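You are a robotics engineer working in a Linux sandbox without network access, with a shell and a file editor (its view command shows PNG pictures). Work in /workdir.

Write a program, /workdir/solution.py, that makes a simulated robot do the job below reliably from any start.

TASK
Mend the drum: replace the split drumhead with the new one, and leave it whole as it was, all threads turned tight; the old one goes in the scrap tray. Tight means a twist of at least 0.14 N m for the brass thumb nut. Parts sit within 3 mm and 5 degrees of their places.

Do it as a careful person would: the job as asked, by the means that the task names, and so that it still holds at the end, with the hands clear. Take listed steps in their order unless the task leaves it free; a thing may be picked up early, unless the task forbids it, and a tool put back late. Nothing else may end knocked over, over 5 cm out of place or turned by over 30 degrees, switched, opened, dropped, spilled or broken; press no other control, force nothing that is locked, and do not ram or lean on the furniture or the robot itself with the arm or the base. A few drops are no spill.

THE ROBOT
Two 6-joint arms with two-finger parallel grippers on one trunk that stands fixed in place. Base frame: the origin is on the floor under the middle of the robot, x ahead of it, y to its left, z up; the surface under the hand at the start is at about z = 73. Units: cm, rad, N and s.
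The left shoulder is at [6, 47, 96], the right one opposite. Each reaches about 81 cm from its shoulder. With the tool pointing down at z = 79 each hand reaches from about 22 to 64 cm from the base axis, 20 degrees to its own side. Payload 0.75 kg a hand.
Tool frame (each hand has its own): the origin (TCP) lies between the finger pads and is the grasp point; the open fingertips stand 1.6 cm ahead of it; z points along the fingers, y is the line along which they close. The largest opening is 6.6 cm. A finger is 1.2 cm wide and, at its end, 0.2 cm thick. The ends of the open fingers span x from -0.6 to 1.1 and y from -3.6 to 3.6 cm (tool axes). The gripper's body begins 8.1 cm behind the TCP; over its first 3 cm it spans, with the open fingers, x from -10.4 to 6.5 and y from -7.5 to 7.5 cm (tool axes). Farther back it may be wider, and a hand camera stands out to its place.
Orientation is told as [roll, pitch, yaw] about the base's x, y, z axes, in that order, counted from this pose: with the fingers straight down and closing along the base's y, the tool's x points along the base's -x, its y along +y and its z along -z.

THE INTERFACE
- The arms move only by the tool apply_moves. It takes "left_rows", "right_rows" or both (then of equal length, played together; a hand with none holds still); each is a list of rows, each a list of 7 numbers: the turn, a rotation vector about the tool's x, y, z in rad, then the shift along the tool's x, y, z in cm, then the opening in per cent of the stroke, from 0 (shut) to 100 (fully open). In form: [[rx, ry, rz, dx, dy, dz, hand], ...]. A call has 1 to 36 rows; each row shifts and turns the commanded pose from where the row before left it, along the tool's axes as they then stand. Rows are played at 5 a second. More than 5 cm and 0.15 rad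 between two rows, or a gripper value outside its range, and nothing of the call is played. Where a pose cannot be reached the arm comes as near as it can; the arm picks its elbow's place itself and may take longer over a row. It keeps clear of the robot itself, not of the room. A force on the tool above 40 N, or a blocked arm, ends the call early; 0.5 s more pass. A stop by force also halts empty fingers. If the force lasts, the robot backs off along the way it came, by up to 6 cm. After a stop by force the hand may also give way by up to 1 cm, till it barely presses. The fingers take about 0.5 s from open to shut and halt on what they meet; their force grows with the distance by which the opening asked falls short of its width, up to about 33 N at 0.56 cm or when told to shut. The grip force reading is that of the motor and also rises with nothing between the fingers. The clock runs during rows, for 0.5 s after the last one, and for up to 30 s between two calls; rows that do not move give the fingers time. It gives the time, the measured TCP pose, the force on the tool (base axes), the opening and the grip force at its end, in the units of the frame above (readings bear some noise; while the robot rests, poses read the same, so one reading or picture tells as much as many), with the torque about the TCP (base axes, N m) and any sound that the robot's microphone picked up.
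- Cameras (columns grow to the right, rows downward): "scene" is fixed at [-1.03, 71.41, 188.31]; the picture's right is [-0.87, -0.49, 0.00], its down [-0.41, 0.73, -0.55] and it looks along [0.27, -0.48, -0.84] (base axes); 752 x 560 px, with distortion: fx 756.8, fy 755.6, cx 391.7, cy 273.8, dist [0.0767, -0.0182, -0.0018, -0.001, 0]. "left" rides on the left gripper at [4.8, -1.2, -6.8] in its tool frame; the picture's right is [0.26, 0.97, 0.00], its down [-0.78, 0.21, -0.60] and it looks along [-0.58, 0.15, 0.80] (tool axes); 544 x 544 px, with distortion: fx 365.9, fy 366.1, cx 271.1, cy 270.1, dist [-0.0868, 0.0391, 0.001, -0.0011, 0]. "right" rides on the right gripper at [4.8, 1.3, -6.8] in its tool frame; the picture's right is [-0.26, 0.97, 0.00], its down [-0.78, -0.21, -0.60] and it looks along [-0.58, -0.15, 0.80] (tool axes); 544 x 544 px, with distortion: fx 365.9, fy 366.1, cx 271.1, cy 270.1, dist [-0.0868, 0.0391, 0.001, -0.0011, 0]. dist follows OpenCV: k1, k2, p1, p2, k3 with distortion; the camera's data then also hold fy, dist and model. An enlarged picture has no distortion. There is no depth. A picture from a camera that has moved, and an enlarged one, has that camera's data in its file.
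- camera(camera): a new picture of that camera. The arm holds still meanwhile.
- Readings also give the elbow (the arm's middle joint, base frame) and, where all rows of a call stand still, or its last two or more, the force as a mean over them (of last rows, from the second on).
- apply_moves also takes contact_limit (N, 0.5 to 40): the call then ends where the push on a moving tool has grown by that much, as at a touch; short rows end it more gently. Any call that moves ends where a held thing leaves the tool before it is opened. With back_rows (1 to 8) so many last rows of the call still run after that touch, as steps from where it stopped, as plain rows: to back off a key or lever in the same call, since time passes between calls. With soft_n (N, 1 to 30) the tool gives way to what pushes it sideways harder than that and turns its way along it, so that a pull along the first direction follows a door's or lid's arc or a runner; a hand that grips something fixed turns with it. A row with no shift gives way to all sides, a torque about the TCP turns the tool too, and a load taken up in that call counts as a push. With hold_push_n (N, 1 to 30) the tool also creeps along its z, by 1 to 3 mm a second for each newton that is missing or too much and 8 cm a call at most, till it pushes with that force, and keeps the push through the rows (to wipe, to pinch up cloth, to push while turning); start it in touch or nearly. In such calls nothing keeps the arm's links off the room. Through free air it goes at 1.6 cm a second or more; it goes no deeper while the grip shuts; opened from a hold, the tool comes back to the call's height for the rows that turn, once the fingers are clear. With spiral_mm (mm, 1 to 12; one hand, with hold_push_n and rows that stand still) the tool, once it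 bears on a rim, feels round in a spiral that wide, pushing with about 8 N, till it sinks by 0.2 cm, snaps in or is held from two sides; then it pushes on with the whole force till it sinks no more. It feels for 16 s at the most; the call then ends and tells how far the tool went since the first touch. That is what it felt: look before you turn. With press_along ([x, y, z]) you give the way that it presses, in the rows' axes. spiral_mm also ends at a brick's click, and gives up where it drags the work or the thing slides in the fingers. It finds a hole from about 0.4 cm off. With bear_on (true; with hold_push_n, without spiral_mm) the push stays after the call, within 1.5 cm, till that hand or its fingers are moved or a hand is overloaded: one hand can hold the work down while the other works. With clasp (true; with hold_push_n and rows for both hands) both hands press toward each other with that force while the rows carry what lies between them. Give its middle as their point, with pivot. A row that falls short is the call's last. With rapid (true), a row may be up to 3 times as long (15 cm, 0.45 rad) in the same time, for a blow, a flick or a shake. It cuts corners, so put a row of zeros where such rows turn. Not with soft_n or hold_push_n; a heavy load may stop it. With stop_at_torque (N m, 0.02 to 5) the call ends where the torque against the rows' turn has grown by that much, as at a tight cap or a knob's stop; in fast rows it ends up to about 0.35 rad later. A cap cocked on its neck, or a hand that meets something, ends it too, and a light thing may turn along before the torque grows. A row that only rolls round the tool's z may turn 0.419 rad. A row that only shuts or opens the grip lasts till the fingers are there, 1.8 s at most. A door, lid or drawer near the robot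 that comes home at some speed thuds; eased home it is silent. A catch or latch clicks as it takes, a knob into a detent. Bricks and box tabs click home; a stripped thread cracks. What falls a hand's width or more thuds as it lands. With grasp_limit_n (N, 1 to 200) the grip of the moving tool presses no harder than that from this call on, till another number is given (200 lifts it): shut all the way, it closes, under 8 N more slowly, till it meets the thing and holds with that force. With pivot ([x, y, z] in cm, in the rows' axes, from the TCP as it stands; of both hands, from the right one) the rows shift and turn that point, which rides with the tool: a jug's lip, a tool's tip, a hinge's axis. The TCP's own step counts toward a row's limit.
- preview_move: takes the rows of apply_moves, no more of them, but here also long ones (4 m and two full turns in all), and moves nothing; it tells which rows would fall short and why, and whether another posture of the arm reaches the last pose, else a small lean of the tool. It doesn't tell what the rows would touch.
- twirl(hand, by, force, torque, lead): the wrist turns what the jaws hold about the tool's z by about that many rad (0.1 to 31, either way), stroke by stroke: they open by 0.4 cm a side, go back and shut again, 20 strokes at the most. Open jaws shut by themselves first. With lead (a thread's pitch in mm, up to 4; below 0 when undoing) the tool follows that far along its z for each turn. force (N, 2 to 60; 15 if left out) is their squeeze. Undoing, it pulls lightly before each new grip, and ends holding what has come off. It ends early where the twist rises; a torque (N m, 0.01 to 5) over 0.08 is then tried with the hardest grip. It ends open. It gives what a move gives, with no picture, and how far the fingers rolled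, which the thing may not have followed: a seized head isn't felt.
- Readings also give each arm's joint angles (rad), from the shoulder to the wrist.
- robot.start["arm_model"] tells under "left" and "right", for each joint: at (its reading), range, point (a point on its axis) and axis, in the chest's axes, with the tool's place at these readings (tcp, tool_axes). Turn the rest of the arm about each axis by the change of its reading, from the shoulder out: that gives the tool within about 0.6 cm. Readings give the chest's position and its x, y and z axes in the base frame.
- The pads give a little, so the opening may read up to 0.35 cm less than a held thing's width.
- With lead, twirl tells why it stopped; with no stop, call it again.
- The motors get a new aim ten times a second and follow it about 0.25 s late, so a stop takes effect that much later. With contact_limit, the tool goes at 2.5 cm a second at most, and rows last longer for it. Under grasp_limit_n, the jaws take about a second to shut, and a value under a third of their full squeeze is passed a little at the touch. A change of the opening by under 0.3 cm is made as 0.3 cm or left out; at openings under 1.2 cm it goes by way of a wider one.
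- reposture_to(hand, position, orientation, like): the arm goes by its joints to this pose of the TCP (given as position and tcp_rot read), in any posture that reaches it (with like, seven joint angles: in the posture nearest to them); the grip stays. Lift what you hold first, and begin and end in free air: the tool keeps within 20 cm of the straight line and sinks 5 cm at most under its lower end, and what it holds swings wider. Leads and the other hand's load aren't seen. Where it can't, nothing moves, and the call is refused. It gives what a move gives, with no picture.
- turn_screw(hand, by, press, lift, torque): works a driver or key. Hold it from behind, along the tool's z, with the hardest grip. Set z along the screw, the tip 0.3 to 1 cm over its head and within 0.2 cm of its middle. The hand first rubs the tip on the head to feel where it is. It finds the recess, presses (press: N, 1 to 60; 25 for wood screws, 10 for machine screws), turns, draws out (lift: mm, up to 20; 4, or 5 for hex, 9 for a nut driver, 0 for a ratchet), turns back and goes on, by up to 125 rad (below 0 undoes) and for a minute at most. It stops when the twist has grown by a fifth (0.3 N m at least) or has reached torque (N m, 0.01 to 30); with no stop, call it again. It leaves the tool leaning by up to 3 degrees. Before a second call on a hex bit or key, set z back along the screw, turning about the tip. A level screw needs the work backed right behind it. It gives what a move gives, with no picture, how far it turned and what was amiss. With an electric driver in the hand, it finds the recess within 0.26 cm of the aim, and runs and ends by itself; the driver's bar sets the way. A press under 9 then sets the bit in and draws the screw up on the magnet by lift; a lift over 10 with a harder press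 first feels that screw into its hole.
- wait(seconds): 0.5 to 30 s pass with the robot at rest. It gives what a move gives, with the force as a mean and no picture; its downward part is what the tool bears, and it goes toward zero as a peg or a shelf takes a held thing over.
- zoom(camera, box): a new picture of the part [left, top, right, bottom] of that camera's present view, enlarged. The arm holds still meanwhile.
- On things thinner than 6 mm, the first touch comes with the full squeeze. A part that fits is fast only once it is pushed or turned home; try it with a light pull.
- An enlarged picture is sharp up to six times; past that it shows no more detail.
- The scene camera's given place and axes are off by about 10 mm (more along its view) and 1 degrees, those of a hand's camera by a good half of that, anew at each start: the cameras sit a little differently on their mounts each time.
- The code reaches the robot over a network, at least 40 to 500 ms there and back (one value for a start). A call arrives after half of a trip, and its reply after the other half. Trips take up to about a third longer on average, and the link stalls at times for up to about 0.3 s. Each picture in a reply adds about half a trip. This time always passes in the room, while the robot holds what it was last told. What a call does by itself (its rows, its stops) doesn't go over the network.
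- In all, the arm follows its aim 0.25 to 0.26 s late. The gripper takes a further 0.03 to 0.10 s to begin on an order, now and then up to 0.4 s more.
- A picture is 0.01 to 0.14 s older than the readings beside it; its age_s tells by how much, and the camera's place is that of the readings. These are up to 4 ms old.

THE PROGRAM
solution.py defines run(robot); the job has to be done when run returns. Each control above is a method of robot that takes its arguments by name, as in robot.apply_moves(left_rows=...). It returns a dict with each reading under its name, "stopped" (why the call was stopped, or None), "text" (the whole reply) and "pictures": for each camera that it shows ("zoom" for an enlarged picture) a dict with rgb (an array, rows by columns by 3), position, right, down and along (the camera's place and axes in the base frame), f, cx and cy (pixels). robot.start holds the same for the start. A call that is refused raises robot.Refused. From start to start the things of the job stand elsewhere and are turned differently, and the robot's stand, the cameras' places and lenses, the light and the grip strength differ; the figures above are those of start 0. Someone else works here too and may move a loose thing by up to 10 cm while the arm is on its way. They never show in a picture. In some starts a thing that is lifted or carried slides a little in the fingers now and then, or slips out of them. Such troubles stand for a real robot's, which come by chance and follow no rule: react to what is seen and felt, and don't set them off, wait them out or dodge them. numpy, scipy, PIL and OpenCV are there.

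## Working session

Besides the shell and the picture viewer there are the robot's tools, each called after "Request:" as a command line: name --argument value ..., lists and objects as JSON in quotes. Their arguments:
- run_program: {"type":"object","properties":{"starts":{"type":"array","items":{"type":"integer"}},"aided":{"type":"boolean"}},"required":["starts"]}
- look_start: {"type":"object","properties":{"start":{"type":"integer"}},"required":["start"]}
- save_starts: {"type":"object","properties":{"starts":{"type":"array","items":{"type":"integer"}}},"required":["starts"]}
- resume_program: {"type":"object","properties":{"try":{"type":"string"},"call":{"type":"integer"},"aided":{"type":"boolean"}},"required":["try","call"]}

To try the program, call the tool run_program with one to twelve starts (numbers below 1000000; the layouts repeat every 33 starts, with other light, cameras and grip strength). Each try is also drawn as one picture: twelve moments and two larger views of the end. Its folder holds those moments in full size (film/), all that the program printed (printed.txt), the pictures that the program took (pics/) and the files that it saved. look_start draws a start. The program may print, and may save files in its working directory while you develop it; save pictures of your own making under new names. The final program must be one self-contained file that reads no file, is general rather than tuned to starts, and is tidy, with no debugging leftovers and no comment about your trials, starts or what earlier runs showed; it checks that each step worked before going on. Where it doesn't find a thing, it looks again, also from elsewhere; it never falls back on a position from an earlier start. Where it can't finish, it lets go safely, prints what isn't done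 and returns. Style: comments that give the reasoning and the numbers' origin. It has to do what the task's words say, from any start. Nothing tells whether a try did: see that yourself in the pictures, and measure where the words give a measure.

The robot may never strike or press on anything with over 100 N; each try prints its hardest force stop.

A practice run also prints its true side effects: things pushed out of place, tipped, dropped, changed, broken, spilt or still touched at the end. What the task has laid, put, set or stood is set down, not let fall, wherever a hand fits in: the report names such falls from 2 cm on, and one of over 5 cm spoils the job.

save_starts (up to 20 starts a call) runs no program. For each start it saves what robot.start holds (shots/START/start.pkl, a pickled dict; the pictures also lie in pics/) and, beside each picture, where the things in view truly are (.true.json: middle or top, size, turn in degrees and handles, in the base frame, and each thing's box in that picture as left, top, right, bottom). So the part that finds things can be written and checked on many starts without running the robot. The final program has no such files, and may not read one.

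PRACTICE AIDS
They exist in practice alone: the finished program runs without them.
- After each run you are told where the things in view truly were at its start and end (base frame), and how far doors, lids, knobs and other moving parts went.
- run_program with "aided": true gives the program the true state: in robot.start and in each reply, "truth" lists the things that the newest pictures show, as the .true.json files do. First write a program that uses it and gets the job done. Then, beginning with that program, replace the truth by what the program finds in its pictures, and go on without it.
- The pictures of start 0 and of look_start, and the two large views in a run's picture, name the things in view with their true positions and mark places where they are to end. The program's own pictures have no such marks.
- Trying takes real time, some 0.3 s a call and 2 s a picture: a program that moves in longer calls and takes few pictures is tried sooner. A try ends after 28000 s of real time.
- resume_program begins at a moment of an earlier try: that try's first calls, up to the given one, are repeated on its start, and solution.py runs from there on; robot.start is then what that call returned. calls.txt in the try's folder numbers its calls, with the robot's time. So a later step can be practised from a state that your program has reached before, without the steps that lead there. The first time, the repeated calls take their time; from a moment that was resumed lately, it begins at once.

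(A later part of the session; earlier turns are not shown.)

```bash
cd /workdir && wc -l parts/* && cat parts/75_heads* 
```

```text
   132 parts/00_base.py
   232 parts/10_vision.py
   164 parts/15_models.py
   108 parts/17_find.py
    72 parts/18_bench.py
   261 parts/20_arm.py
    66 parts/30_calib.py
   233 parts/40_workshop.py
   128 parts/50_shift.py
   285 parts/55_loose.py
   181 parts/60_nuts.py
   179 parts/70_hoop.py
   360 parts/75_heads.py
   203 parts/80_tighten.py
    66 parts/90_run.py
  2670 total


# ---------------------------------------------------------------- the drumheads
# A head is too wide for the jaws, so it is taken from the side, between its ring's foot and its
# skin. Poses here are told in a level frame under the head, with x along the hand's way in.

DIP = 0.61      # the hand's slope on its way in: its rail then clears nuts and tray by a centimetre
ALIGNED = 0.09  # once squeezed, the head turns until the hand slopes this much against it
SAGGED = -0.1   # and this much where its far side hangs free
TILT = 0.21     # a head slopes this much as it leaves the shell or meets it
GAP = (-0.2, -0.1, 0, 0.1, 0.2)  # the fingers pass between two studs at these angles from midway
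EDGE_OPEN = 3.9
EDGE_FORCE = 13
OLD_DEPTH, NEW_DEPTH = 0.7, 1.2  # of the lower pad under the ring; 0.7 stops 2 mm short of the shell
DEEP = 1.5      # and that of the second grip on the old head
HEAD_CORNERS = np.array([heading(a) * RING_R + UP * RING_FOOT for a in np.arange(12) * math.pi / 6])


def sideways(r, z, dip, side, width):
    """The tool pose with the lower fingertip r short of the middle, at height z."""
    along, x = rot([0, dip, 0])[:, 0], np.array([0.0, side, 0.0])
    middle = np.array([-r, 0, z]) + rot([0, dip, 0])[:, 2] * width / 2
    return pose(middle - TIP * along - PAD_MIDDLE * x, np.c_[x, np.cross(along, x), along])


def edge_grip(dip, side, depth):
    """The tool pose with the lower pad under the ring by `depth` and the upper tip on the skin."""
    width = (SKIN - RING_FOOT + depth * math.sin(dip)) / math.cos(dip)
    return sideways(RING_R - depth * math.cos(dip), RING_FOOT - depth * math.sin(dip), dip, side, width)


def tilted(angle, r, z):
    """A head raised at its near side, about a level line r beyond its middle and at height z."""
    return pose([r, 0, z], rot([0, angle, 0])) @ pose([-r, 0, -z])


def holds_head(arm):
    return 0.3 < arm.width < 3.0 and arm.opening == 0


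def lifting_way(side, depth, support):
    """Over the start, the start, the grip, then up: the head pivots on its support's far rim
    while the hand levels out, and is pushed on a little so that its far ring does not hook the rim."""
    G = edge_grip(DIP, side, depth)
    start = shifted(G, [-2.8 - depth, 0, 0])
    rising = [pose([on, 0, 0]) @ tilted(TILT * t, support, SHELL_TOP) @ edge_grip(DIP + t * t * (ALIGNED - DIP), side, depth)
              for t, on in ((0.35, 0.0), (0.7, 0.25), (1.0, 0.7))]
    return [shifted(start, UP * 6), start, G, *rising, shifted(rising[-1], [0.6, 0, 1.5]), shifted(rising[-1], [0.6, 0, 5])]


def old_head_way(side):
    """The shell leaves room for a shallow grip only. So once the old head is tilted, the open hand
    pushes it on against the far studs, 1.4 cm away, and slides deeper under it for a second grip."""
    way = lifting_way(side, OLD_DEPTH, SHELL_R)[:6]
    deep = shifted(way[5], [1.5 + DEEP - OLD_DEPTH, 0, 0.5])
    return way + [deep, shifted(deep, [-0.9, 0, 1.5]), shifted(deep, [-0.9, 0, 5])]


def new_head_way(side):
    return lifting_way(side, NEW_DEPTH, REST_R)


def turning_way(side, by):
    """In to the grip as for lifting, round the drum's axis, and out again."""
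    way_in = lifting_way(side, OLD_DEPTH, SHELL_R)[:3]
    return [flat(0, 0, 0, -by / 2) @ T for T in way_in] + [flat(0, 0, 0, by / 2) @ T for T in way_in[::-1]]


def tray_way(side):
    """Over the tray, down till the far edge is on its floor, then the open hand lowers the near
    edge, steep enough for the tray's rim, and draws out."""
    floor = pose([1.0, 0, TRAY_FLOOR - RING_FOOT])
    G = floor @ tilted(0.45, RING_R, RING_FOOT) @ edge_grip(ALIGNED, side, DEEP)
    low = [sideways(r, z, dip, side, 3.0) for r, z, dip in ((5.9, 4.2, 0.7), (6.6, 1.9, 0.82), (8.2, 3.0, 0.82))]
    return [shifted(G, UP * 6), shifted(G, UP * 0.8), G, *low, shifted(low[-1], UP * 7)]


def seating_way(side):
    """Over the shell, the far ring down beyond its rim and drawn back against it; then the open
    hand draws its lower fingertip out over the near rim, and the ring slides down off it."""
    G = tilted(TILT, SHELL_R, SHELL_TOP) @ edge_grip(ALIGNED, side, NEW_DEPTH)
    low = [sideways(r, z, dip, side, 4.6) for r, z, dip in ((7.4, 6.15, 0.36), (8.6, 6.0, 0.5), (11.5, 6.0, 0.55))]
    return [shifted(G, [1.3, 0, 6.5]), shifted(G, [1.3, 0, 4.0]), shifted(G, [1.1, 0, 0]),
            shifted(G, [-0.1, 0, 0]), *low, shifted(low[-1], UP * 7)]


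class Heads(Hoops):

    def way_in(self, arm, base, way, between_studs, least=0.3, watched=False):
        """The frame, turned about `base`, in which this arm can go the way with the most room, if need
        be in the other's view; returns that room (less a cost for awkward postures) and the frame."""
        if between_studs:
            yaws = np.add.outer((np.arange(6) + 0.5) * math.pi / 3, between_studs).ravel()
        else:
            yaws = np.arange(0, 2 * math.pi, 0.13)
        options = []
        for yaw in yaws:
            frame = base @ flat(0, 0, 0, yaw)
            across = abs(wrap(bearing(frame[:3, 0]) - arm.toward(base[:3, 3])))
            poses = [frame @ T for T in way]
            room = min(2.5, *(self.bench.clearance(apply(T, GRIPPER)) for T in poses))
            wrist = arm.distance(apply(poses[2], -UP * 20))
            if room > least and wrist < REACH + 3:
                options.append((room - 0.8 * abs(across - 0.9) - 0.02 * wrist, yaw, frame, poses))
        for score, _, frame, poses in sorted(options, reverse=True):
            if arm.through(poses) is not None and (not watched or self.lookout(arm, poses) is not None):
                return score, frame
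        return -np.inf, None

    def plan_carry(self, source, least=0.3):
        """How to carry the old head from the drum to the tray, or the new one from its rest to the
        drum: the arm, the side its camera is on, and the frames at both ends; or None."""
        old = source is self.drum
        goal, lifting, laying = (self.tray, old_head_way, tray_way) if old else (self.drum, new_head_way, seating_way)
        options = [(-np.inf, 0, None)]
        for arm in self.arms:
            for side in (1, -1):
                a, A = self.way_in(arm, source.T, lifting(side), GAP if old else (), least)
                if A is not None:
                    b, B = self.way_in(arm, goal.T, laying(side), () if old else GAP, least, watched=not old)
                    options.append((a + b, -len(options), (arm, side, A, B)))
        return max(options)[2]

    def make_room(self):
        """While the hoop still gives a handle on the drum: turn it, and shift it if need be, so
        that a hand has a way in between two studs for each head. The hand that lays the hoop aside
        needs reach to spare, as the drum creeps meanwhile."""
        def roomy(T, least):
            self.drum.T = T
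            return (any(arm.distance((T @ grip)[:3, 3]) < REACH - 1.5 and self.hoop_place(arm, grip) is not None
                        for arm, grip in self.hoop_grips(T))
                    and all(self.plan_carry(source, least) for source in (self.new_head, self.drum)))

        self.drum.top = HOOP_TOP
        for _ in range(3):
            self.locate(self.drum, self.drum_shape, "drum")
            now, places = self.drum.T, self.drum_places()
            if roomy(now, 0.6):
                return
            shifts = [p - now[:2, 3] for p in places if not (p % 3).any()]
            moves = sorted([(0, 0, turn) for turn in (-0.5, -0.25, 0.25, 0.5)]
                           + [(*d, turn) for d in shifts for turn in (-0.35, 0, 0.35)],
                           key=lambda m: norm(m[:2]) + 8 * abs(m[2]))
            goals = (shifted(now @ flat(0, 0, 0, turn), [x, y, 0]) for x, y, turn in moves[:90] if norm((x, y, 8 * turn)) > 1.9)
            goal = next((T for T in goals if roomy(T, 0.9)), None)
            self.drum.T = now
            LOG('make room', None if goal is None else untwist(inv(now) @ goal))  #dbg
            if goal is None:
                return
            self.shift_drum(goal)

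    def grip_edge(self, arm, thing, shape, frame, way, force):
        """Close on a head's edge. Returns the frame as seen from close by, or None where the head
        was not there."""
        yaw = bearing(frame[:3, 0])
        self.go(arm, arm.through([frame @ T for T in way]), EDGE_OPEN)
        arm.move(frame @ way[1], step=1.5)
        T = self.close_look(arm.look(), thing, shape, step=0.15, tilt=0.015, rise=0.5)
        if T is None:
            arm.move(frame @ way[0])
            return None
        # Tilt errors of this view grow with distance, so go by where it shows the near edge.
        edge = apply(T, (rot(-UP * bearing(T[:3, 0])) @ heading(yaw)) * -RING_R + UP * RING_FOOT)
        frame = flat(*(edge + heading(yaw) * RING_R - UP * RING_FOOT), yaw)
        arm.settle(frame @ way[1], (0.5, 0.25, 0.5), tries=2)
        arm.move(frame @ way[2], step=0.6)
        arm.settle(frame @ way[2], (0.3, 0.2, 0.12), point=UP * TIP)
        arm.hand(0, force)
        LOG('edge', arm.width, untwist(inv(frame @ way[2]) @ arm.T), brief(arm.robot, 'head', 'shell'))  #dbg
        return frame

    def lift_head(self, arm, thing, shape, frame, way):
        """Take a head by its edge and lift it; False where it was not there or is not held."""
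        frame = self.grip_edge(arm, thing, shape, frame, way, EDGE_FORCE)
        if frame is None:
            return False
        way = [frame @ T for T in way]
        if holds_head(arm):
            stopped = arm.move(*way[3:6], step=0.5, turn=0.05)
            arm.picture(); LOG('raised', arm.width, untwist(inv(way[5]) @ arm.T), brief(arm.robot, 'head', 'shell'))  #dbg
            if thing is self.drum and holds_head(arm) and not stopped:
                arm.hand(2.6)
                arm.move(way[6], step=0.4)
                keep(arm.picture(), 'deep'); LOG('pushed', arm.width, untwist(inv(way[6]) @ arm.T), brief(arm.robot, 'head', 'shell'))  #dbg
                arm.hand(0, EDGE_FORCE)
            stopped = stopped or arm.move(way[-2], step=0.5) or arm.move(way[-1], step=0.8)
            keep(arm.picture(), 'lifted'); LOG('lifted', arm.width, brief(arm.robot, 'head', 'shell', 'rest'))  #dbg
            if holds_head(arm) and not stopped:
                return True
        if holds_head(arm):
            arm.move(*way[5:1:-1], step=0.5, turn=0.05)
        if arm.width > 0.3:
            arm.hand(EDGE_OPEN)
        arm.move(shifted(arm.T, -3.5 * frame[:3, 0]), step=0.6)
        arm.rise(5)
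        return False

    def take_old_head(self):
        """Returns the arm that holds it and its way into the tray."""
        for _ in range(4):
            self.locate(self.tray, TRAY, "tray")
            self.locate(self.drum, self.drum_shape, "drum")
            arm, side, A, B = self.plan_carry(self.drum) or [None] * 4
            if arm is None:
                raise Trouble("there is no room for a hand to take the old head to the tray")
            LOG('old head', arm.side, side, bearing(A[:3, 0]), bearing(B[:3, 0]))  #dbg
            if self.lift_head(arm, self.drum, self.drum_shape, A, old_head_way(side)):
                self.head_on, arm.load = False, apply(inv(edge_grip(SAGGED, side, DEEP)), HEAD_CORNERS)
                return arm, side, B
            self.centre_head()
        raise Trouble("the old head could not be lifted")

    def scrap_old_head(self):
        arm, side, frame = self.take_old_head()
        way = [frame @ T for T in tray_way(side)]
        self.go(arm, arm.through(way), pace=0.6)
        if holds_head(arm):
            arm.move(way[1], step=1.0)
            arm.move(way[2], step=0.3)
            LOG('in tray', arm.width, brief(arm.robot, 'split'))  #dbg
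            arm.hand(3.0)
            for T in way[3:6]:
                arm.move(T, step=0.5, turn=0.05)
            arm.move(way[6], step=1.5)
        arm.load = NOTHING
        head = Thing(levelled(self.tray.T, TABLE + TRAY_FLOOR - RING_FOOT), RING_R, 0.0)
        T = self.locate(head, HEAD, "old head", step=0.3, tilt=0.1, rise=0.5)[0]
        LOG('old head lies', lean_of(T), self.tray.gap(apply(T, UP * SKIN)), brief(arm.robot, 'split', 'tray'))  #dbg
        if lean_of(T) > 0.1 or self.tray.gap(apply(T, UP * SKIN)) > -RING_R + 1:
            self.amiss.append("the old head does not lie flat in the tray")

    def take_new_head(self):
        """Returns the arm that holds it, the side its camera is on, and its frame at the drum."""
        for _ in range(4):
            self.locate(self.new_head, HEAD, "new head")
            self.locate(self.drum, self.drum_shape, "drum")
            arm, side, A, B = self.plan_carry(self.new_head) or [None] * 4
            if arm is None:
                raise Trouble("there is no room for a hand to take the new head to the drum")
            LOG('new head', arm.side, side, bearing(A[:3, 0]), bearing(B[:3, 0]))  #dbg
            if self.lift_head(arm, self.new_head, HEAD, A, new_head_way(side)):
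                self.new_head.half = REST_R  # what stays behind
                arm.load = apply(inv(edge_grip(SAGGED, side, NEW_DEPTH)), HEAD_CORNERS)
                return arm, side, B
        raise Trouble("the new head could not be lifted")

    def seat_new_head(self):
        arm, side, frame = self.take_new_head()
        grip, way = edge_grip(ALIGNED, side, NEW_DEPTH), seating_way(side)
        for _ in range(3):
            self.watch(arm, [frame @ T for T in way])
            drum = self.drum_in(self.other(arm).look())
            if drum is not None:
                break
            self.locate(self.drum, self.drum_shape, "drum", self.other(arm))
            frame = self.way_in(arm, self.drum.T, way, GAP, watched=True)[1]
            if frame is None:
                raise Trouble("there is no room for the hand beside the drum")
        else:
            raise Trouble("the drum is not to be seen")
        frame = flat(*drum[:3, 3], bearing(frame[:3, 0]))
        self.go(arm, arm.through([frame @ T for T in way]), pace=0.6, company=True)
        if holds_head(arm):
            arm.move(frame @ way[1], step=0.8)
            off = self.head_offset(arm, grip, frame)
            way = [frame @ shifted(T, -off if i < 4 else off * [0, -1, 0]) for i, T in enumerate(way)]
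            arm.settle(way[1], (0.2, 0.3, 0.3), 0.01, tries=3, point=apply(inv(grip), UP * SKIN))
            arm.move(way[2], step=0.3)
            arm.move(way[3], step=0.3)
            arm.hand(3.0)
            for T in way[4:7]:
                arm.move(T, step=0.3, turn=0.04, width=4.6)
            arm.move(way[7], step=1.5)
        arm.load = NOTHING
        checkpoint(self, 'head laid')  #dbg
        self.centre_head()

    def head_offset(self, arm, grip, frame):
        """How far the free hand sees the held head from where it should be, in the frame's axes. The
        far side sags until the shell bears it, so this goes by the near edge, and sideways by the middle."""
        shot = self.watched(arm)
        fit = match([shot], HEAD, arm.T @ inv(grip), step=0.25, tilt=0.1, rise=1.0)
        keep(shot, 'whead', (HEAD, fit.T)); LOG('head seen', fit.share, fit.count, untwist(grip @ inv(arm.T) @ fit.T), brief(arm.robot, 'new', 'shell'))  #dbg
        points = [[-RING_R, 0, RING_FOOT], UP * SKIN]
        near, middle = apply(inv(frame) @ fit.T, points) - apply(inv(frame) @ arm.T @ inv(grip), points)
        return np.array([near[0], middle[1], near[2]]) * (fit.share > 0.6)

    def centre_head(self):
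        """A head that lies off the middle rides on the shell's rim and hangs low on the side where
        it juts out. Pushed in from there, it drops over the rim."""
        for _ in range(6):
            head = Thing(self.drum.T, RING_R, SKIN)
            T, shot = self.locate(head, HEAD, "drumhead", step=0.25, tilt=0.15, rise=1.0)
            middle = apply(T, UP * SKIN)
            LOG('centre', lean_of(T), middle, brief(self.arms[0].robot, 'new', 'shell'))  #dbg
            if lean_of(T) < 0.035 and middle[2] < TABLE + SKIN + 0.35:
                self.head_on = True
                return
            low = unit(T[:3, 2] * [1, 1, 0])
            guess = flat(*(middle - 0.7 * low)[:2], TABLE, bearing(self.drum.T[:3, 0]))
            shell = match_turned(shot, SHELL, guess, ORIGIN, 0.17, cover=(HEAD, T))
            keep(shot, 'shell', (SHELL, shell.T)); LOG('shell', shell.share, shell.count, shell.T[:3, 3], low)  #dbg
            self.drum.T = levelled(shell.T, TABLE) if shell.share > 0.6 else guess
            self.push_head(T, low, np.clip((middle - self.drum.at) @ low, 0.3, 3.0) + 0.4)
        raise Trouble("a drumhead does not sit on the shell")

    def turn_head(self, by):
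        """Turn the seated head a little on the shell."""
        self.locate(self.drum, self.drum_shape, "drum")
        options = [(*self.way_in(arm, self.drum.T, turning_way(side, by), (-0.1, 0, 0.1)), arm, side)
                   for arm in self.arms for side in (1, -1)]
        _, frame, arm, side = max(options, key=lambda option: option[0])
        way = turning_way(side, by)
        if frame is not None:
            frame = self.grip_edge(arm, self.drum, self.drum_shape, frame, way, 5)
        if frame is not None:
            arm.move(frame @ way[3], step=0.3)
            LOG('turned', arm.width, brief(arm.robot, 'new', 'shell'))  #dbg
            arm.hand(EDGE_OPEN)
            arm.move(frame @ way[4], step=0.6)
            arm.move(frame @ way[5], step=1.5)

    def fit_hoop(self):
        """The hoop is a close fit on the head and may catch on its edge. A push toward the high
        side frees it. Where it doesn't, the two are out of round against each other, which a
        small turn of the head puts right."""
        for _ in range(6):
            self.put_hoop_on()
            for pushes_left in (2, 1, 0):
                height, way = self.hoop_seat()
                if height < 0.15:
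                    return
                if pushes_left:
                    self.nudge_hoop(way)
            checkpoint(self, 'hoop caught')  #dbg
            self.park_hoop()
            self.turn_head(0.19)
        raise Trouble("the hoop does not go down on the head")

    def push_head(self, T, low, by):
        """Push the head at T in from the side `low` with the shut fingers, clear of the studs."""
        from_stud = wrap(bearing(low) - bearing(self.drum.T[:3, 0]), math.pi / 3)
        out = heading(bearing(low) - from_stud + math.copysign(max(abs(from_stud), 0.26), from_stud))
        tip = apply(T, UP * RING_FOOT + RING_R * unit(out @ T[:3, :3] * [1, 1, 0])) + 0.4 * out - 0.1 * UP
        for lean in (0.0, 0.15, 0.3, 0.45, 0.6):
            for arm in sorted(self.arms, key=lambda a: a.distance(tip)):
                R = rot(np.cross(heading(arm.toward(tip)), UP) * lean) @ downward(tip, bearing(-out))[:3, :3]
                G = pose(tip - R[:, 2] * TIP, R)
                way = [shifted(G, d) for d in (low * 0.9 + UP * 5, low * 0.9, -low * by, low * 0.9 + UP * 5)]
                q = arm.through(way)
                if q is not None:
                    self.go(arm, q, 0.0)
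                    arm.move(way[1], step=1.0)
                    arm.settle(way[1], (0.3, 0.3, 0.2), tries=2)
                    arm.move(way[2], step=0.25, touching=True)
                    LOG('push', arm.side, lean, by, untwist(inv(way[2]) @ arm.T), brief(arm.robot, 'new', 'shell'))  #dbg
                    arm.move(shifted(arm.T, low + 2 * UP), step=0.5)
                    arm.move(way[3], step=1.5)
                    return
        raise Trouble("a drumhead lies askew, out of reach")
```

```bash
cd /workdir && cat parts/70_hoop* && cat dev/press.py
```

```text
# ---------------------------------------------------------------- the hoop

HOOP_CORNERS = np.array([heading(a) * EAR_END + UP * RING_TOP for a in np.arange(12) * math.pi / 6])
STUD_RISE = STUD_TOP - RING_TOP  # how high the hoop stands where its ears rest on the studs


class Hoops(Nuts):

    def __init__(self, robot):
        super().__init__(robot)
        self.hoop = None  # where it lies while it is neither seated on the drum nor in a hand

    def hoop_grips(self, T):
        """The arms and wall grips that reach a hoop at T, the handiest first: near the arm's own
        shoulder, and so that the hand stands off to its own side and leaves the view to the other."""
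        def cost(option):
            arm, G = option[0], T @ option[1]
            return (arm.distance(G[:3, 3]) - 0.6 * arm.sign * (G[1, 3] - T[1, 3])
                    + abs(wrap(arm.toward(G[:3, 3]) - bearing(-G[:3, 0]))))
        return sorted((o for o in self.wall_grips() if self.followed(o[0], [T @ o[1]])), key=cost)

    def hoop_place(self, arm, grip):
        """A free place on the table where this grip can lay the hoop, or None."""
        G = self.drum.T @ grip
        for spot in self.free_spots(arm, heading(arm.sign * 0.9) * 75, EAR_END + 2, HOOP_OUT + 3, HOOP_IN)[::5]:
            turn = arm.toward(spot) - arm.toward(self.drum.at)
            T = flat(spot[0], spot[1], TABLE - RING_TOP, bearing(self.drum.T[:3, 0]) + turn)
            if self.followed(arm, [T @ grip]) and self.bench.clearance(apply(T @ grip, GRIPPER)) > 2:
                return T
        return None

    def leave_hoop(self, arm, T):
        """Let go of the hoop, or note that it has slipped out, at about the pose T."""
        z = TABLE + STUD_RISE / 2 if self.drum.gap(T[:3, 3]) < 0 else TABLE - RING_TOP
        self.hoop = Thing(levelled(T, z), EAR_END, z + HOOP_TOP - TABLE)
        self.bench.things.append(self.hoop)
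        self.let_go(arm, WALL_OPEN)

    def take_hoop(self):
        """Lift the hoop, off the drum or the table, by a grip that reaches both. Returns the arm and
        its tool's pose in the hoop's frame."""
        for _ in range(5):
            if self.hoop_on:
                self.locate(self.drum, self.drum_shape, "drum")
                thing, shape, looseness = self.drum, self.drum_shape, {}
            else:  # one that has slipped may lie askew on the studs
                thing, shape, looseness = self.hoop, HOOP, dict(tilt=0.04, rise=0.5)
                T = self.locate(thing, shape, "hoop", tilt=0.06, rise=1.0)[0]
                thing.T = levelled(T, T[2, 3])
            on_drum = self.drum.gap(thing.at) < 0
            arm, grip = next(((arm, grip) for arm, grip in self.hoop_grips(self.drum.T)
                              if self.followed(arm, [thing.T @ grip])
                              and (not on_drum or self.hoop_place(arm, grip) is not None)), (None, None))
            if arm is None:
                raise Trouble("there is no way for a hand to carry the hoop")
            if not self.grip_wall(arm, thing, shape, grip, **looseness):
                continue
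            if not self.hoop_on:
                self.bench.things.remove(thing)
            grip, self.hoop_on, self.drum.top = inv(thing.T) @ arm.T, False, STUD_TOP
            stopped = arm.rise(2.5, 0.4) or arm.rise(3)
            LOG('lifted', arm.width, brief(arm.robot, 'hoop', 'shell'))  #dbg
            if holds_wall(arm) and not stopped:
                arm.load = apply(inv(grip), HOOP_CORNERS)
                return arm, grip
            if holds_wall(arm):
                arm.move(thing.T @ grip, step=0.4)
            self.leave_hoop(arm, thing.T)
        raise Trouble("the hoop could not be lifted")

    def lay_hoop(self, arm, grip):
        """Lay the held hoop on the table; False where it slipped out over the drum."""
        place = self.hoop_place(arm, grip)
        if place is None:
            raise Trouble("there is no room on the table for the hoop")
        G = place @ downward(grip[:3, 3], bearing(-grip[:3, 0]))
        self.go(arm, arm.posture(shifted(G, UP * 5)), pace=0.7)
        if holds_wall(arm):
            arm.move(shifted(G, UP * 0.8), step=1.2)
            arm.move(shifted(G, -UP * 0.2), step=0.25)
        LOG('laid', arm.width, (arm.T @ inv(grip))[:3, 3], brief(arm.robot, 'hoop', 'shell'))  #dbg
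        self.leave_hoop(arm, arm.T @ inv(grip))
        return self.drum.gap(self.hoop.at) > EAR_END

    def park_hoop(self):
        if not any(self.lay_hoop(*self.take_hoop()) for _ in range(3)):
            raise Trouble("the hoop could not be laid aside")

    def see_hoop(self, arm, grip, drum):
        """The free hand's view of the held hoop over the drum: the tool's pose in the hoop's frame
        and the drum's pose, each None where it is not to be seen."""
        shot = self.watched(arm)
        hoop = match_turned(shot, HOOP, arm.T @ inv(grip), grip[:3, 3], 0.25, tilt=0.03, rise=0.4)
        fit = fit_edges([shot], self.drum_shape, drum, [1, 1, 0.02, 0.002, 0.002, 0.1], (6, 4), cover=(HOOP, hoop.T))
        keep(shot, 'hoop', (HOOP, hoop.T)); LOG('see hoop', round(hoop.share, 2), round(fit.share, 2), untwist(inv(fit.T) @ hoop.T), untwist(inv(drum) @ fit.T), brief(arm.robot, 'hoop', 'shell'))  #dbg
        return (inv(hoop.T) @ arm.T if hoop.share > CLEAR else None,
                levelled(fit.T, drum[2, 3]) if fit.share > 0.6 else None)

    def lower_hoop(self, arm, grip, drum):
        """Lower the ears onto the studs; returns where the hoop's foot has come to, from its seat.
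        The holes clear the studs by under 2 mm, and the arm errs most along its reach, so the hoop
        is swept to and fro that way while it sinks. It is not pressed: it could wedge on the head."""
        G = drum @ grip
        reach, middle = heading(arm.toward(G[:3, 3])), apply(inv(grip), UP * RING_TOP)
        arm.move(shifted(G, UP * (STUD_RISE + 0.4)), step=0.3)
        arm.settle(shifted(G, UP * (STUD_RISE + 0.3)), (0.12, 0.12, 0.25), 0.005, tries=4, point=middle)
        sweep = [reach * a + UP * z for a, z in ((-0.3, 1.35), (0.3, 1.1), (-0.3, 0.9), (0.3, 0.75), (0, 0.7))]
        circle = [heading(a) * 0.3 + UP * 0.7 for a in np.arange(1, 9) * math.pi / 4] + [UP * 0.7]
        for way in (sweep, circle):
            arm.move(*[shifted(G, d) for d in way], step=0.15, touching=True)
            LOG('lowered', untwist(inv(drum) @ arm.T @ inv(grip)), arm.force, brief(arm.robot, 'hoop', 'shell', 'new'))  #dbg
            off = apply(arm.T, middle) - apply(G, middle)
            if off[2] < STUD_RISE - 0.3:
                break
        return off

    def set_hoop(self, arm, grip):
        """Let the held hoop down over the studs. Where that fails it is laid aside again, for a
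        fresh look at the drum and a fresh grip."""
        self.watch(arm, [shifted(self.drum.T @ grip, UP * z) for z in (0, 7)])
        drum = self.drum_in(self.watched(arm))
        if drum is not None:
            self.go(arm, arm.posture(shifted(drum @ grip, UP * 6)), pace=0.7, company=True)
        aside = ORIGIN  # resting on the studs, the soft arm slides off its aim; the next try allows for that
        for _ in range(4):
            if drum is None or not holds_wall(arm):
                break
            arm.move(shifted(drum @ grip, UP * (STUD_RISE + 1.2)), step=0.6)
            seen, drum = self.see_hoop(arm, grip, drum)
            if seen is None or drum is None:
                break
            grip, off = seen, self.lower_hoop(arm, seen, shifted(drum, -aside))
            aside = 0.7 * off * [1, 1, 0]
            if off[2] < STUD_RISE - 0.3 and holds_wall(arm):
                self.let_go(arm, WALL_OPEN)
                self.hoop_on, self.drum.T, self.drum.top = True, levelled(drum, TABLE), EAR_TOP + NUT_H + THREAD
                return True
            arm.rise(1.5, 0.4)
        if holds_wall(arm):
            arm.rise(3)
            self.lay_hoop(arm, grip)
        else:
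            self.leave_hoop(arm, arm.T @ inv(grip))
        return False

    def put_hoop_on(self):
        for _ in range(4):
            if self.drum.gap(self.hoop.at) > 0:
                self.locate(self.drum, self.drum_shape, "drum")
            if self.set_hoop(*self.take_hoop()):
                return
        raise Trouble("the hoop does not go over the studs")

    def hoop_seat(self):
        """How far the hoop's highest side stands over its seat, and the way toward that side."""
        T, shot = self.locate(self.drum, self.drum_shape, "drum", tilt=0.03)
        T = fit_edges([shot], HOOP, T, [1, 1, 1, 0.05, 0.05, 0.1], (8, 4, 3)).T
        LOG('seat', round(T[2, 3] - TABLE, 2), round(lean_of(T), 3), brief(self.arms[0].robot, 'hoop', 'new', 'shell'))  #dbg
        return T[2, 3] - TABLE + HOOP_IN * lean_of(T), -unit(T[:3, 2] * [1, 1, 0])

    def nudge_hoop(self, way):
        """Push the hoop that way with one open finger, till the drum slides along a little."""
        for arm, grip in self.hoop_grips(self.drum.T):
            G = shifted(self.drum.T @ grip, UP * 0.3)
            across, q = G[:3, 1] @ way, arm.posture(shifted(G, UP * 4))
            if abs(across) > 0.9 and q is not None:
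                self.go(arm, q, WALL_OPEN)
                arm.move(G, step=1.0)
                arm.move(shifted(G, np.sign(across) * G[:3, 1] * 1.8), G, step=0.3)
                arm.move(shifted(G, UP * 4), step=1.5)
                return

    def drum_in(self, shot):
        """The drum's pose as this picture tells it, or None where it has been moved."""
        fit = match([shot], self.drum_shape, self.drum.T)
        LOG('drum in', round(fit.share, 2), untwist(inv(self.drum.T) @ fit.T))  #dbg
        return levelled(fit.T, fit.T[2, 3]) if fit.share > GLIMPSED + 0.05 else None


def run(robot):
    job = restore(robot); robot = job.arms[0].robot
    for force in (10, 20, 30):
        height, way = job.hoop_seat()
        if height < 0.15: return
        best = None
        for a in sorted(np.arange(-3, 3, 0.15), key=abs):
            out = heading(bearing(way) + a)
            p = job.drum.at + out * (HOOP_IN + HOOP_OUT) / 2 + UP * (HOOP_TOP + height + TIP)
            arm = min(job.arms, key=lambda x: x.distance(p))
            if arm.distance(p) > REACH + 1.5: continue
            for flip in (0, math.pi):
                G = downward(p, bearing(out) + flip) @ pose([-PAD_MIDDLE, 0, 0])
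                q = arm.through([shifted(G, UP * 3), G])
                if q is not None: best = q; break
            if best is not None: break
        job.go(arm, best, 0.0)
        arm.move(shifted(G, UP * 0.6), step=0.8)
        arm.settle(shifted(G, UP * 0.4), (0.2, 0.2, 0.3), tries=3)
        z0 = arm.T[2, 3]
        arm.call('apply_moves', **{arm.side + '_rows': [[0.0] * 7] * 12}, hold_push_n=force)
        arm.lead = arm.SAG.copy()
        arm.picture()
        LOG('PRESS', force, round(a, 2), round(arm.T[2, 3] - G[2, 3], 2), arm.force, brief(robot, 'hoop', 'new', 'shell'))
        arm.rise(4)
    job.hoop_seat()
```

```bash
cd /workdir && cat parts/00_base.py parts/50_shift.py parts/90_run.py
```

```text
import math

import cv2
import numpy as np
from scipy.optimize import least_squares
from scipy.spatial.transform import Rotation

UP = np.array([0.0, 0.0, 1.0])
TOOL_DOWN = np.diag([-1.0, 1.0, -1.0])  # tool axes at roll = pitch = yaw = 0
STROKE = 6.6                            # largest opening, cm


def rot(v):
    """Rotation matrix of a rotation vector."""
    return cv2.Rodrigues(np.asarray(v, float))[0]


def rotvec(R):
    return Rotation.from_matrix(R).as_rotvec()


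def pose(p=(0, 0, 0), R=None):
    T = np.eye(4)
    T[:3, 3] = p
    if R is not None:
        T[:3, :3] = R
    return T


def inv(T):
    return pose(-T[:3, :3].T @ T[:3, 3], T[:3, :3].T)


def apply(T, P):
    return np.asarray(P, float) @ T[:3, :3].T + T[:3, 3]


def twist(x):
    """Small pose change from six numbers: shift, then rotation vector."""
    return pose(x[:3], rot(x[3:6]))


def untwist(T):
    return np.r_[T[:3, 3], rotvec(T[:3, :3])]


def shifted(T, d):
    return pose(T[:3, 3] + d, T[:3, :3])


def blend(A, B, t):
    """The pose a fraction t of the straight way from A to B."""
    turn = rotvec(A[:3, :3].T @ B[:3, :3])
    return pose(A[:3, 3] + t * (B[:3, 3] - A[:3, 3]), A[:3, :3] @ rot(t * turn))


def flat(x, y, z, yaw=0.0):
    return pose([x, y, z], rot(UP * yaw))


def levelled(T, z):
    return flat(T[0, 3], T[1, 3], z, bearing(T[:3, 0]))


def lean_of(T):
    """The angle between a pose's z axis and the vertical."""
    return math.acos(min(1.0, abs(T[2, 2])))


def downward(p, yaw):
    """Tool pose with the fingers straight down; the camera then looks toward yaw."""
    return pose(p, rot(UP * yaw) @ TOOL_DOWN)


def heading(a):
    return np.array([math.cos(a), math.sin(a), 0.0])


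def bearing(v):
    return math.atan2(v[1], v[0])


def wrap(a, period=2 * math.pi):
    return (a + period / 2) % period - period / 2


def norm(v):
    return float(np.linalg.norm(v))


def unit(v):
    return v / (np.linalg.norm(v, axis=-1, keepdims=True) + 1e-12)


class Chain:
    """Kinematics of one arm from the robot's own arm model."""

    JOINTS = [0, 1, 3, 4, 5, 6]  # the model's third joint is a dummy

    def __init__(self, model, chest):
        j = self.JOINTS
        self.rest = np.array(model["at"])[j]
        self.points = np.array(model["point"])[j] + chest
        self.axes = unit(np.array(model["axis"])[j])
        self.limits = np.array(model["range"])[j]
        self.tool = pose(np.array(model["tcp"]) + chest,
                         Rotation.from_matrix(np.array(model["tool_axes"]).T).as_matrix())
        self.shoulder = self.points[1]

    def forward(self, q):
        """Tool pose and Jacobian (base axes) at joint angles q."""
        R, t = np.eye(3), np.zeros(3)
        axes, points = np.empty((6, 3)), np.empty((6, 3))
        for i in range(6):
            axes[i], points[i] = R @ self.axes[i], R @ self.points[i] + t
            R = R @ rot(self.axes[i] * (q[i] - self.rest[i]))
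            t = points[i] - R @ self.points[i]
        T = pose(t, R) @ self.tool
        return T, np.vstack([np.cross(axes, T[:3, 3] - points).T, axes.T])

    def inverse(self, T, q):
        """Joint angles near q for the tool pose T, or None."""
        q = np.array(q, float)
        for _ in range(40):
            now, J = self.forward(q)
            e = np.r_[T[:3, 3] - now[:3, 3], 20 * rotvec(T[:3, :3] @ now[:3, :3].T)]
            if norm(e) < 2e-3:
                return q
            J[3:] *= 20
            d = np.linalg.solve(J.T @ J + 1e-2 * np.eye(6), J.T @ e)
            q += d * min(1.0, 0.4 / np.abs(d).max())
        return None


# ---------------------------------------------------------------- holding the hoop's wall

HARD = 200.0    # this grasp limit lifts the limit: about 33 N
RUN_FORCE = 18  # this grip slips on a nut's knurl before the drum starts to turn on the table
ROLL = 2.9      # the wrist rolls 3.05 rad either way
WALL_OPEN = 3.0


def holds_wall(arm):
    return 0.1 < arm.width < 0.8


class Dragging(Workshop):
    """The arms stand far apart, so part of the stud circle is beyond both. The drum is then
    drawn nearer and turned by the hoop's wall, and put back afterwards."""

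    def wall_grips(self):
        """Each arm with each tool pose (hoop's frame) that has the wall between the pads, with the
        fingertips a quarter centimetre over the skin. Midway between two ears the wall has a slight
        kink that lets it swivel in the grip, so it is taken an eighth of the way to either side."""
        for arm in self.arms:
            for a in np.add.outer(np.arange(6), (0.375, 0.625)).ravel() * math.pi / 3:
                for side in (1, -1):
                    p = heading(a) * (HOOP_IN + HOOP_OUT) / 2 + UP * (SKIN + 0.25 + TIP)
                    yield arm, downward(p, a + side * math.pi / 2) @ pose([-PAD_MIDDLE, 0, 0])

    @staticmethod
    def followed(arm, poses):
        """For how many of these upright tool poses in a row the arm's reach and wrist roll suffice."""
        rolled = np.unwrap([wrap(arm.toward(T[:3, 3]) - bearing(-T[:3, 0])) for T in poses])
        good = (np.abs(rolled) < ROLL - 0.1) & (arm.distance(np.array(poses)[:, :3, 3]) < REACH + 1.5)
        return int(np.r_[good, False].argmin())

    def grip_wall(self, arm, thing, shape, grip, **looseness):
        """Close on the wall of the hoop, on the drum or off it; False where it was not there."""
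        q = arm.posture(shifted(thing.T @ grip, UP * 4))
        if q is None:
            return False
        self.go(arm, q, WALL_OPEN)
        T = self.close_look(arm.look(), thing, shape, **looseness)
        if T is None:
            return False
        G = downward(apply(T, grip[:3, 3]), bearing(-(T @ grip)[:3, 0]))
        arm.move(shifted(G, UP * 1.8), G, step=1.0)
        arm.settle(G, (0.3, 0.2, 0.12))
        arm.hand(0, HARD)
        LOG('wall', arm.side, arm.width, untwist(inv(G) @ arm.T))  #dbg
        if holds_wall(arm):
            return True
        self.let_go(arm, WALL_OPEN)
        return False

    @staticmethod
    def let_go(arm, width):
        arm.hand(width)
        arm.load = NOTHING
        arm.rise(4, 1.5)

    def shift_drum(self, goal):
        for attempt in range(8):
            self.locate(self.drum, self.drum_shape, "drum")
            off = untwist(inv(self.drum.T) @ goal)
            LOG('shift', off, brief(self.arms[0].robot, 'shell'))  #dbg
            if norm(off[:3]) + 8 * abs(off[5]) < 1.5 + 0.5 * attempt:  # small moves get lost in the joints
                return
            way = [blend(self.drum.T, goal, t) for t in np.linspace(0, 1, 21)]

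            def worth(option):
                poses = [T @ option[1] for T in way]
                n = self.followed(option[0], poses)
                return n, -option[0].distance(poses[0][:3, 3]) - option[0].distance(poses[max(n - 1, 0)][:3, 3])

            arm, grip = max(self.wall_grips(), key=worth)
            n = worth((arm, grip))[0]
            if n < 2:
                break
            if self.grip_wall(arm, self.drum, self.drum_shape, grip):
                grip = inv(self.drum.T) @ arm.T
                steps = int((n - 1) / 20 * (norm(off[:3]) + 8 * abs(off[5]))) + 1  # about 1 cm each
                arm.move(*[blend(self.drum.T, way[n - 1], (i + 1) / steps) @ grip for i in range(steps)], step=1.5)
                arm.settle(way[n - 1] @ grip, (0.3, 0.3, 0.5), 0.03, tries=2)
                self.drum.T = levelled(arm.T @ inv(grip), TABLE)
                self.let_go(arm, WALL_OPEN)
        raise Trouble("the drum could not be brought where it was needed")

    @staticmethod
    def workable(arm, P, margin=0.0):
        """Whether the arm can work straight down at these points, clear of the robot's stand."""
        distance = arm.distance(P)
        return np.minimum(np.minimum(distance - NEAREST, REACH - distance), P[..., 0] - PLATFORM_EDGE - 4) > margin

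    def in_reach(self, hands):
        """The studs, each with an arm, that can be worked on now, the nearest first; `hands` lists
        the arms for each. None, where the drum has crept to the table's edge."""
        if self.bench.from_edge(self.drum.at) < SHELL_R + 1:
            return []
        studs = {k: apply(self.drum.T, stud(k)) for k in hands}
        options = [(k, arm) for k in hands for arm in hands[k] if self.workable(arm, studs[k])]
        return sorted(options, key=lambda option: option[1].distance(studs[option[0]]))

    def drum_places(self):
        """The places nearby that the drum can be drawn to in a straight line: with room for the ears,
        the shell well on the table, and the fingers clear of the robot's stand."""
        bench, start = self.bench, self.drum.at[:2]
        places = GRID[np.linalg.norm(GRID - start, axis=-1) < 14]
        ways = start + np.linspace(0, 1, 9)[:, None, None] * (places - start)
        needs = ((bench.room(ways, [self.drum]), EAR_END + 1.5), (bench.from_edge(ways), SHELL_R + 3),
                 (ways[..., 0] - PLATFORM_EDGE, STUD_CIRCLE + 5.5))
        return places[np.all([room.min(0) > min(need, room[0, 0] - 0.5) for room, need in needs], 0)]

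    def bring_in_reach(self, hands):
        """Move the drum to where most of these studs are in reach, by the shortest way there and home."""
        self.locate(self.drum, self.drum_shape, "drum")
        places, start, home = self.drum_places(), self.drum.at, self.drum_home
        there, back = (np.linalg.norm(places - p[:2], axis=1) for p in (start, home.at))
        safe = self.bench.from_edge(places) > SHELL_R + 2
        now, best = bearing(self.drum.T[:3, 0]), (-np.inf,)
        for turn in np.arange(-3.0, 3.01, 0.05):
            count = sum(np.any([self.workable(arm, places + (rot(UP * (now + turn)) @ stud(k))[:2], 1.3)
                                for arm in hands[k]], 0) for k in hands)
            turns = abs(turn) + abs(wrap(now + turn - bearing(home.T[:3, 0])))
            score = 100 * count * safe - there - 1.2 * back - 8 * turns
            score[there + 8 * abs(turn) < 2] = -np.inf  # too small to be made
            best = max(best, (score.max(), *places[score.argmax()], now + turn))
        LOG('bring', best, start, now)  #dbg
        self.shift_drum(flat(best[1], best[2], TABLE, best[3]))


# ---------------------------------------------------------------- the job

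class Job(Tightening):

    def put_drum_back(self):
        self.shift_drum(self.drum_home.T)

    def withdraw(self):
        for arm in self.arms:
            self.go(arm, self.home(arm), STROKE)

    def lay_load(self, arm):
        """Lower whatever the hand carries onto the nearest free spot, and let go of it."""
        load = apply(arm.T, arm.load)
        middle = load.mean(0)
        size = np.linalg.norm((load - middle)[:, :2], axis=1).max()
        for spot in self.free_spots(arm, middle, size + 3, size + 2, size)[::5]:
            G = shifted(arm.T, spot - [*middle[:2], load[:, 2].min()])
            G = shifted(G, UP * max(0.0, TABLE + 1 - apply(G, GRIPPER)[:, 2].min()))
            if self.way_down(arm, G) is not None:
                self.go(arm, self.way_down(arm, G), pace=0.6)
                arm.move(G, step=0.4)
                break
        self.let_go(arm, EDGE_OPEN)

    def stand_down(self):
        """After a step has failed: empty both hands and take them clear, as far as that goes."""
        if self.bench is None:
            return
        try:
            for arm in self.arms:
                if len(arm.load) and arm.width > 0.1:
                    self.lay_load(arm)
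                elif arm.T[2, 3] < TABLE + 12:
                    self.let_go(arm, EDGE_OPEN)
            self.withdraw()
        except (Trouble, self.arms[0].robot.Refused) as trouble:
            print(f"The hands could not be taken clear: {trouble}.")


def run(robot):
    robot = Rec(robot)  #dbg
    job = Job(robot)
    steps = [("look over the table", job.survey),
             ("take the nuts off", job.take_nuts_off),
             ("make room for the hands", job.make_room),
             ("lift the hoop off", job.park_hoop),
             ("lay the split head in the scrap tray", job.scrap_old_head),
             ("seat the new head", job.seat_new_head),
             ("put the hoop back", job.fit_hoop),
             ("put the nuts back", job.put_nuts_on),
             ("tighten the nuts", job.tighten_nuts),
             ("put the drum back in its place", job.put_drum_back),
             ("clear the hands", job.withdraw)]
    for i, (name, step) in enumerate(steps):
        LOG('########', name, robot.t)  #dbg
        try:
            step()
        except (Trouble, robot.Refused) as trouble:
            print(f"Stopped: {trouble}. Not done: {'; '.join(name for name, _ in steps[i:])}.")
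            job.stand_down()
            return
        checkpoint(job, 'STEP ' + name)  #dbg
    print("; ".join(["The drum is mended"] + job.amiss) + ".")
```

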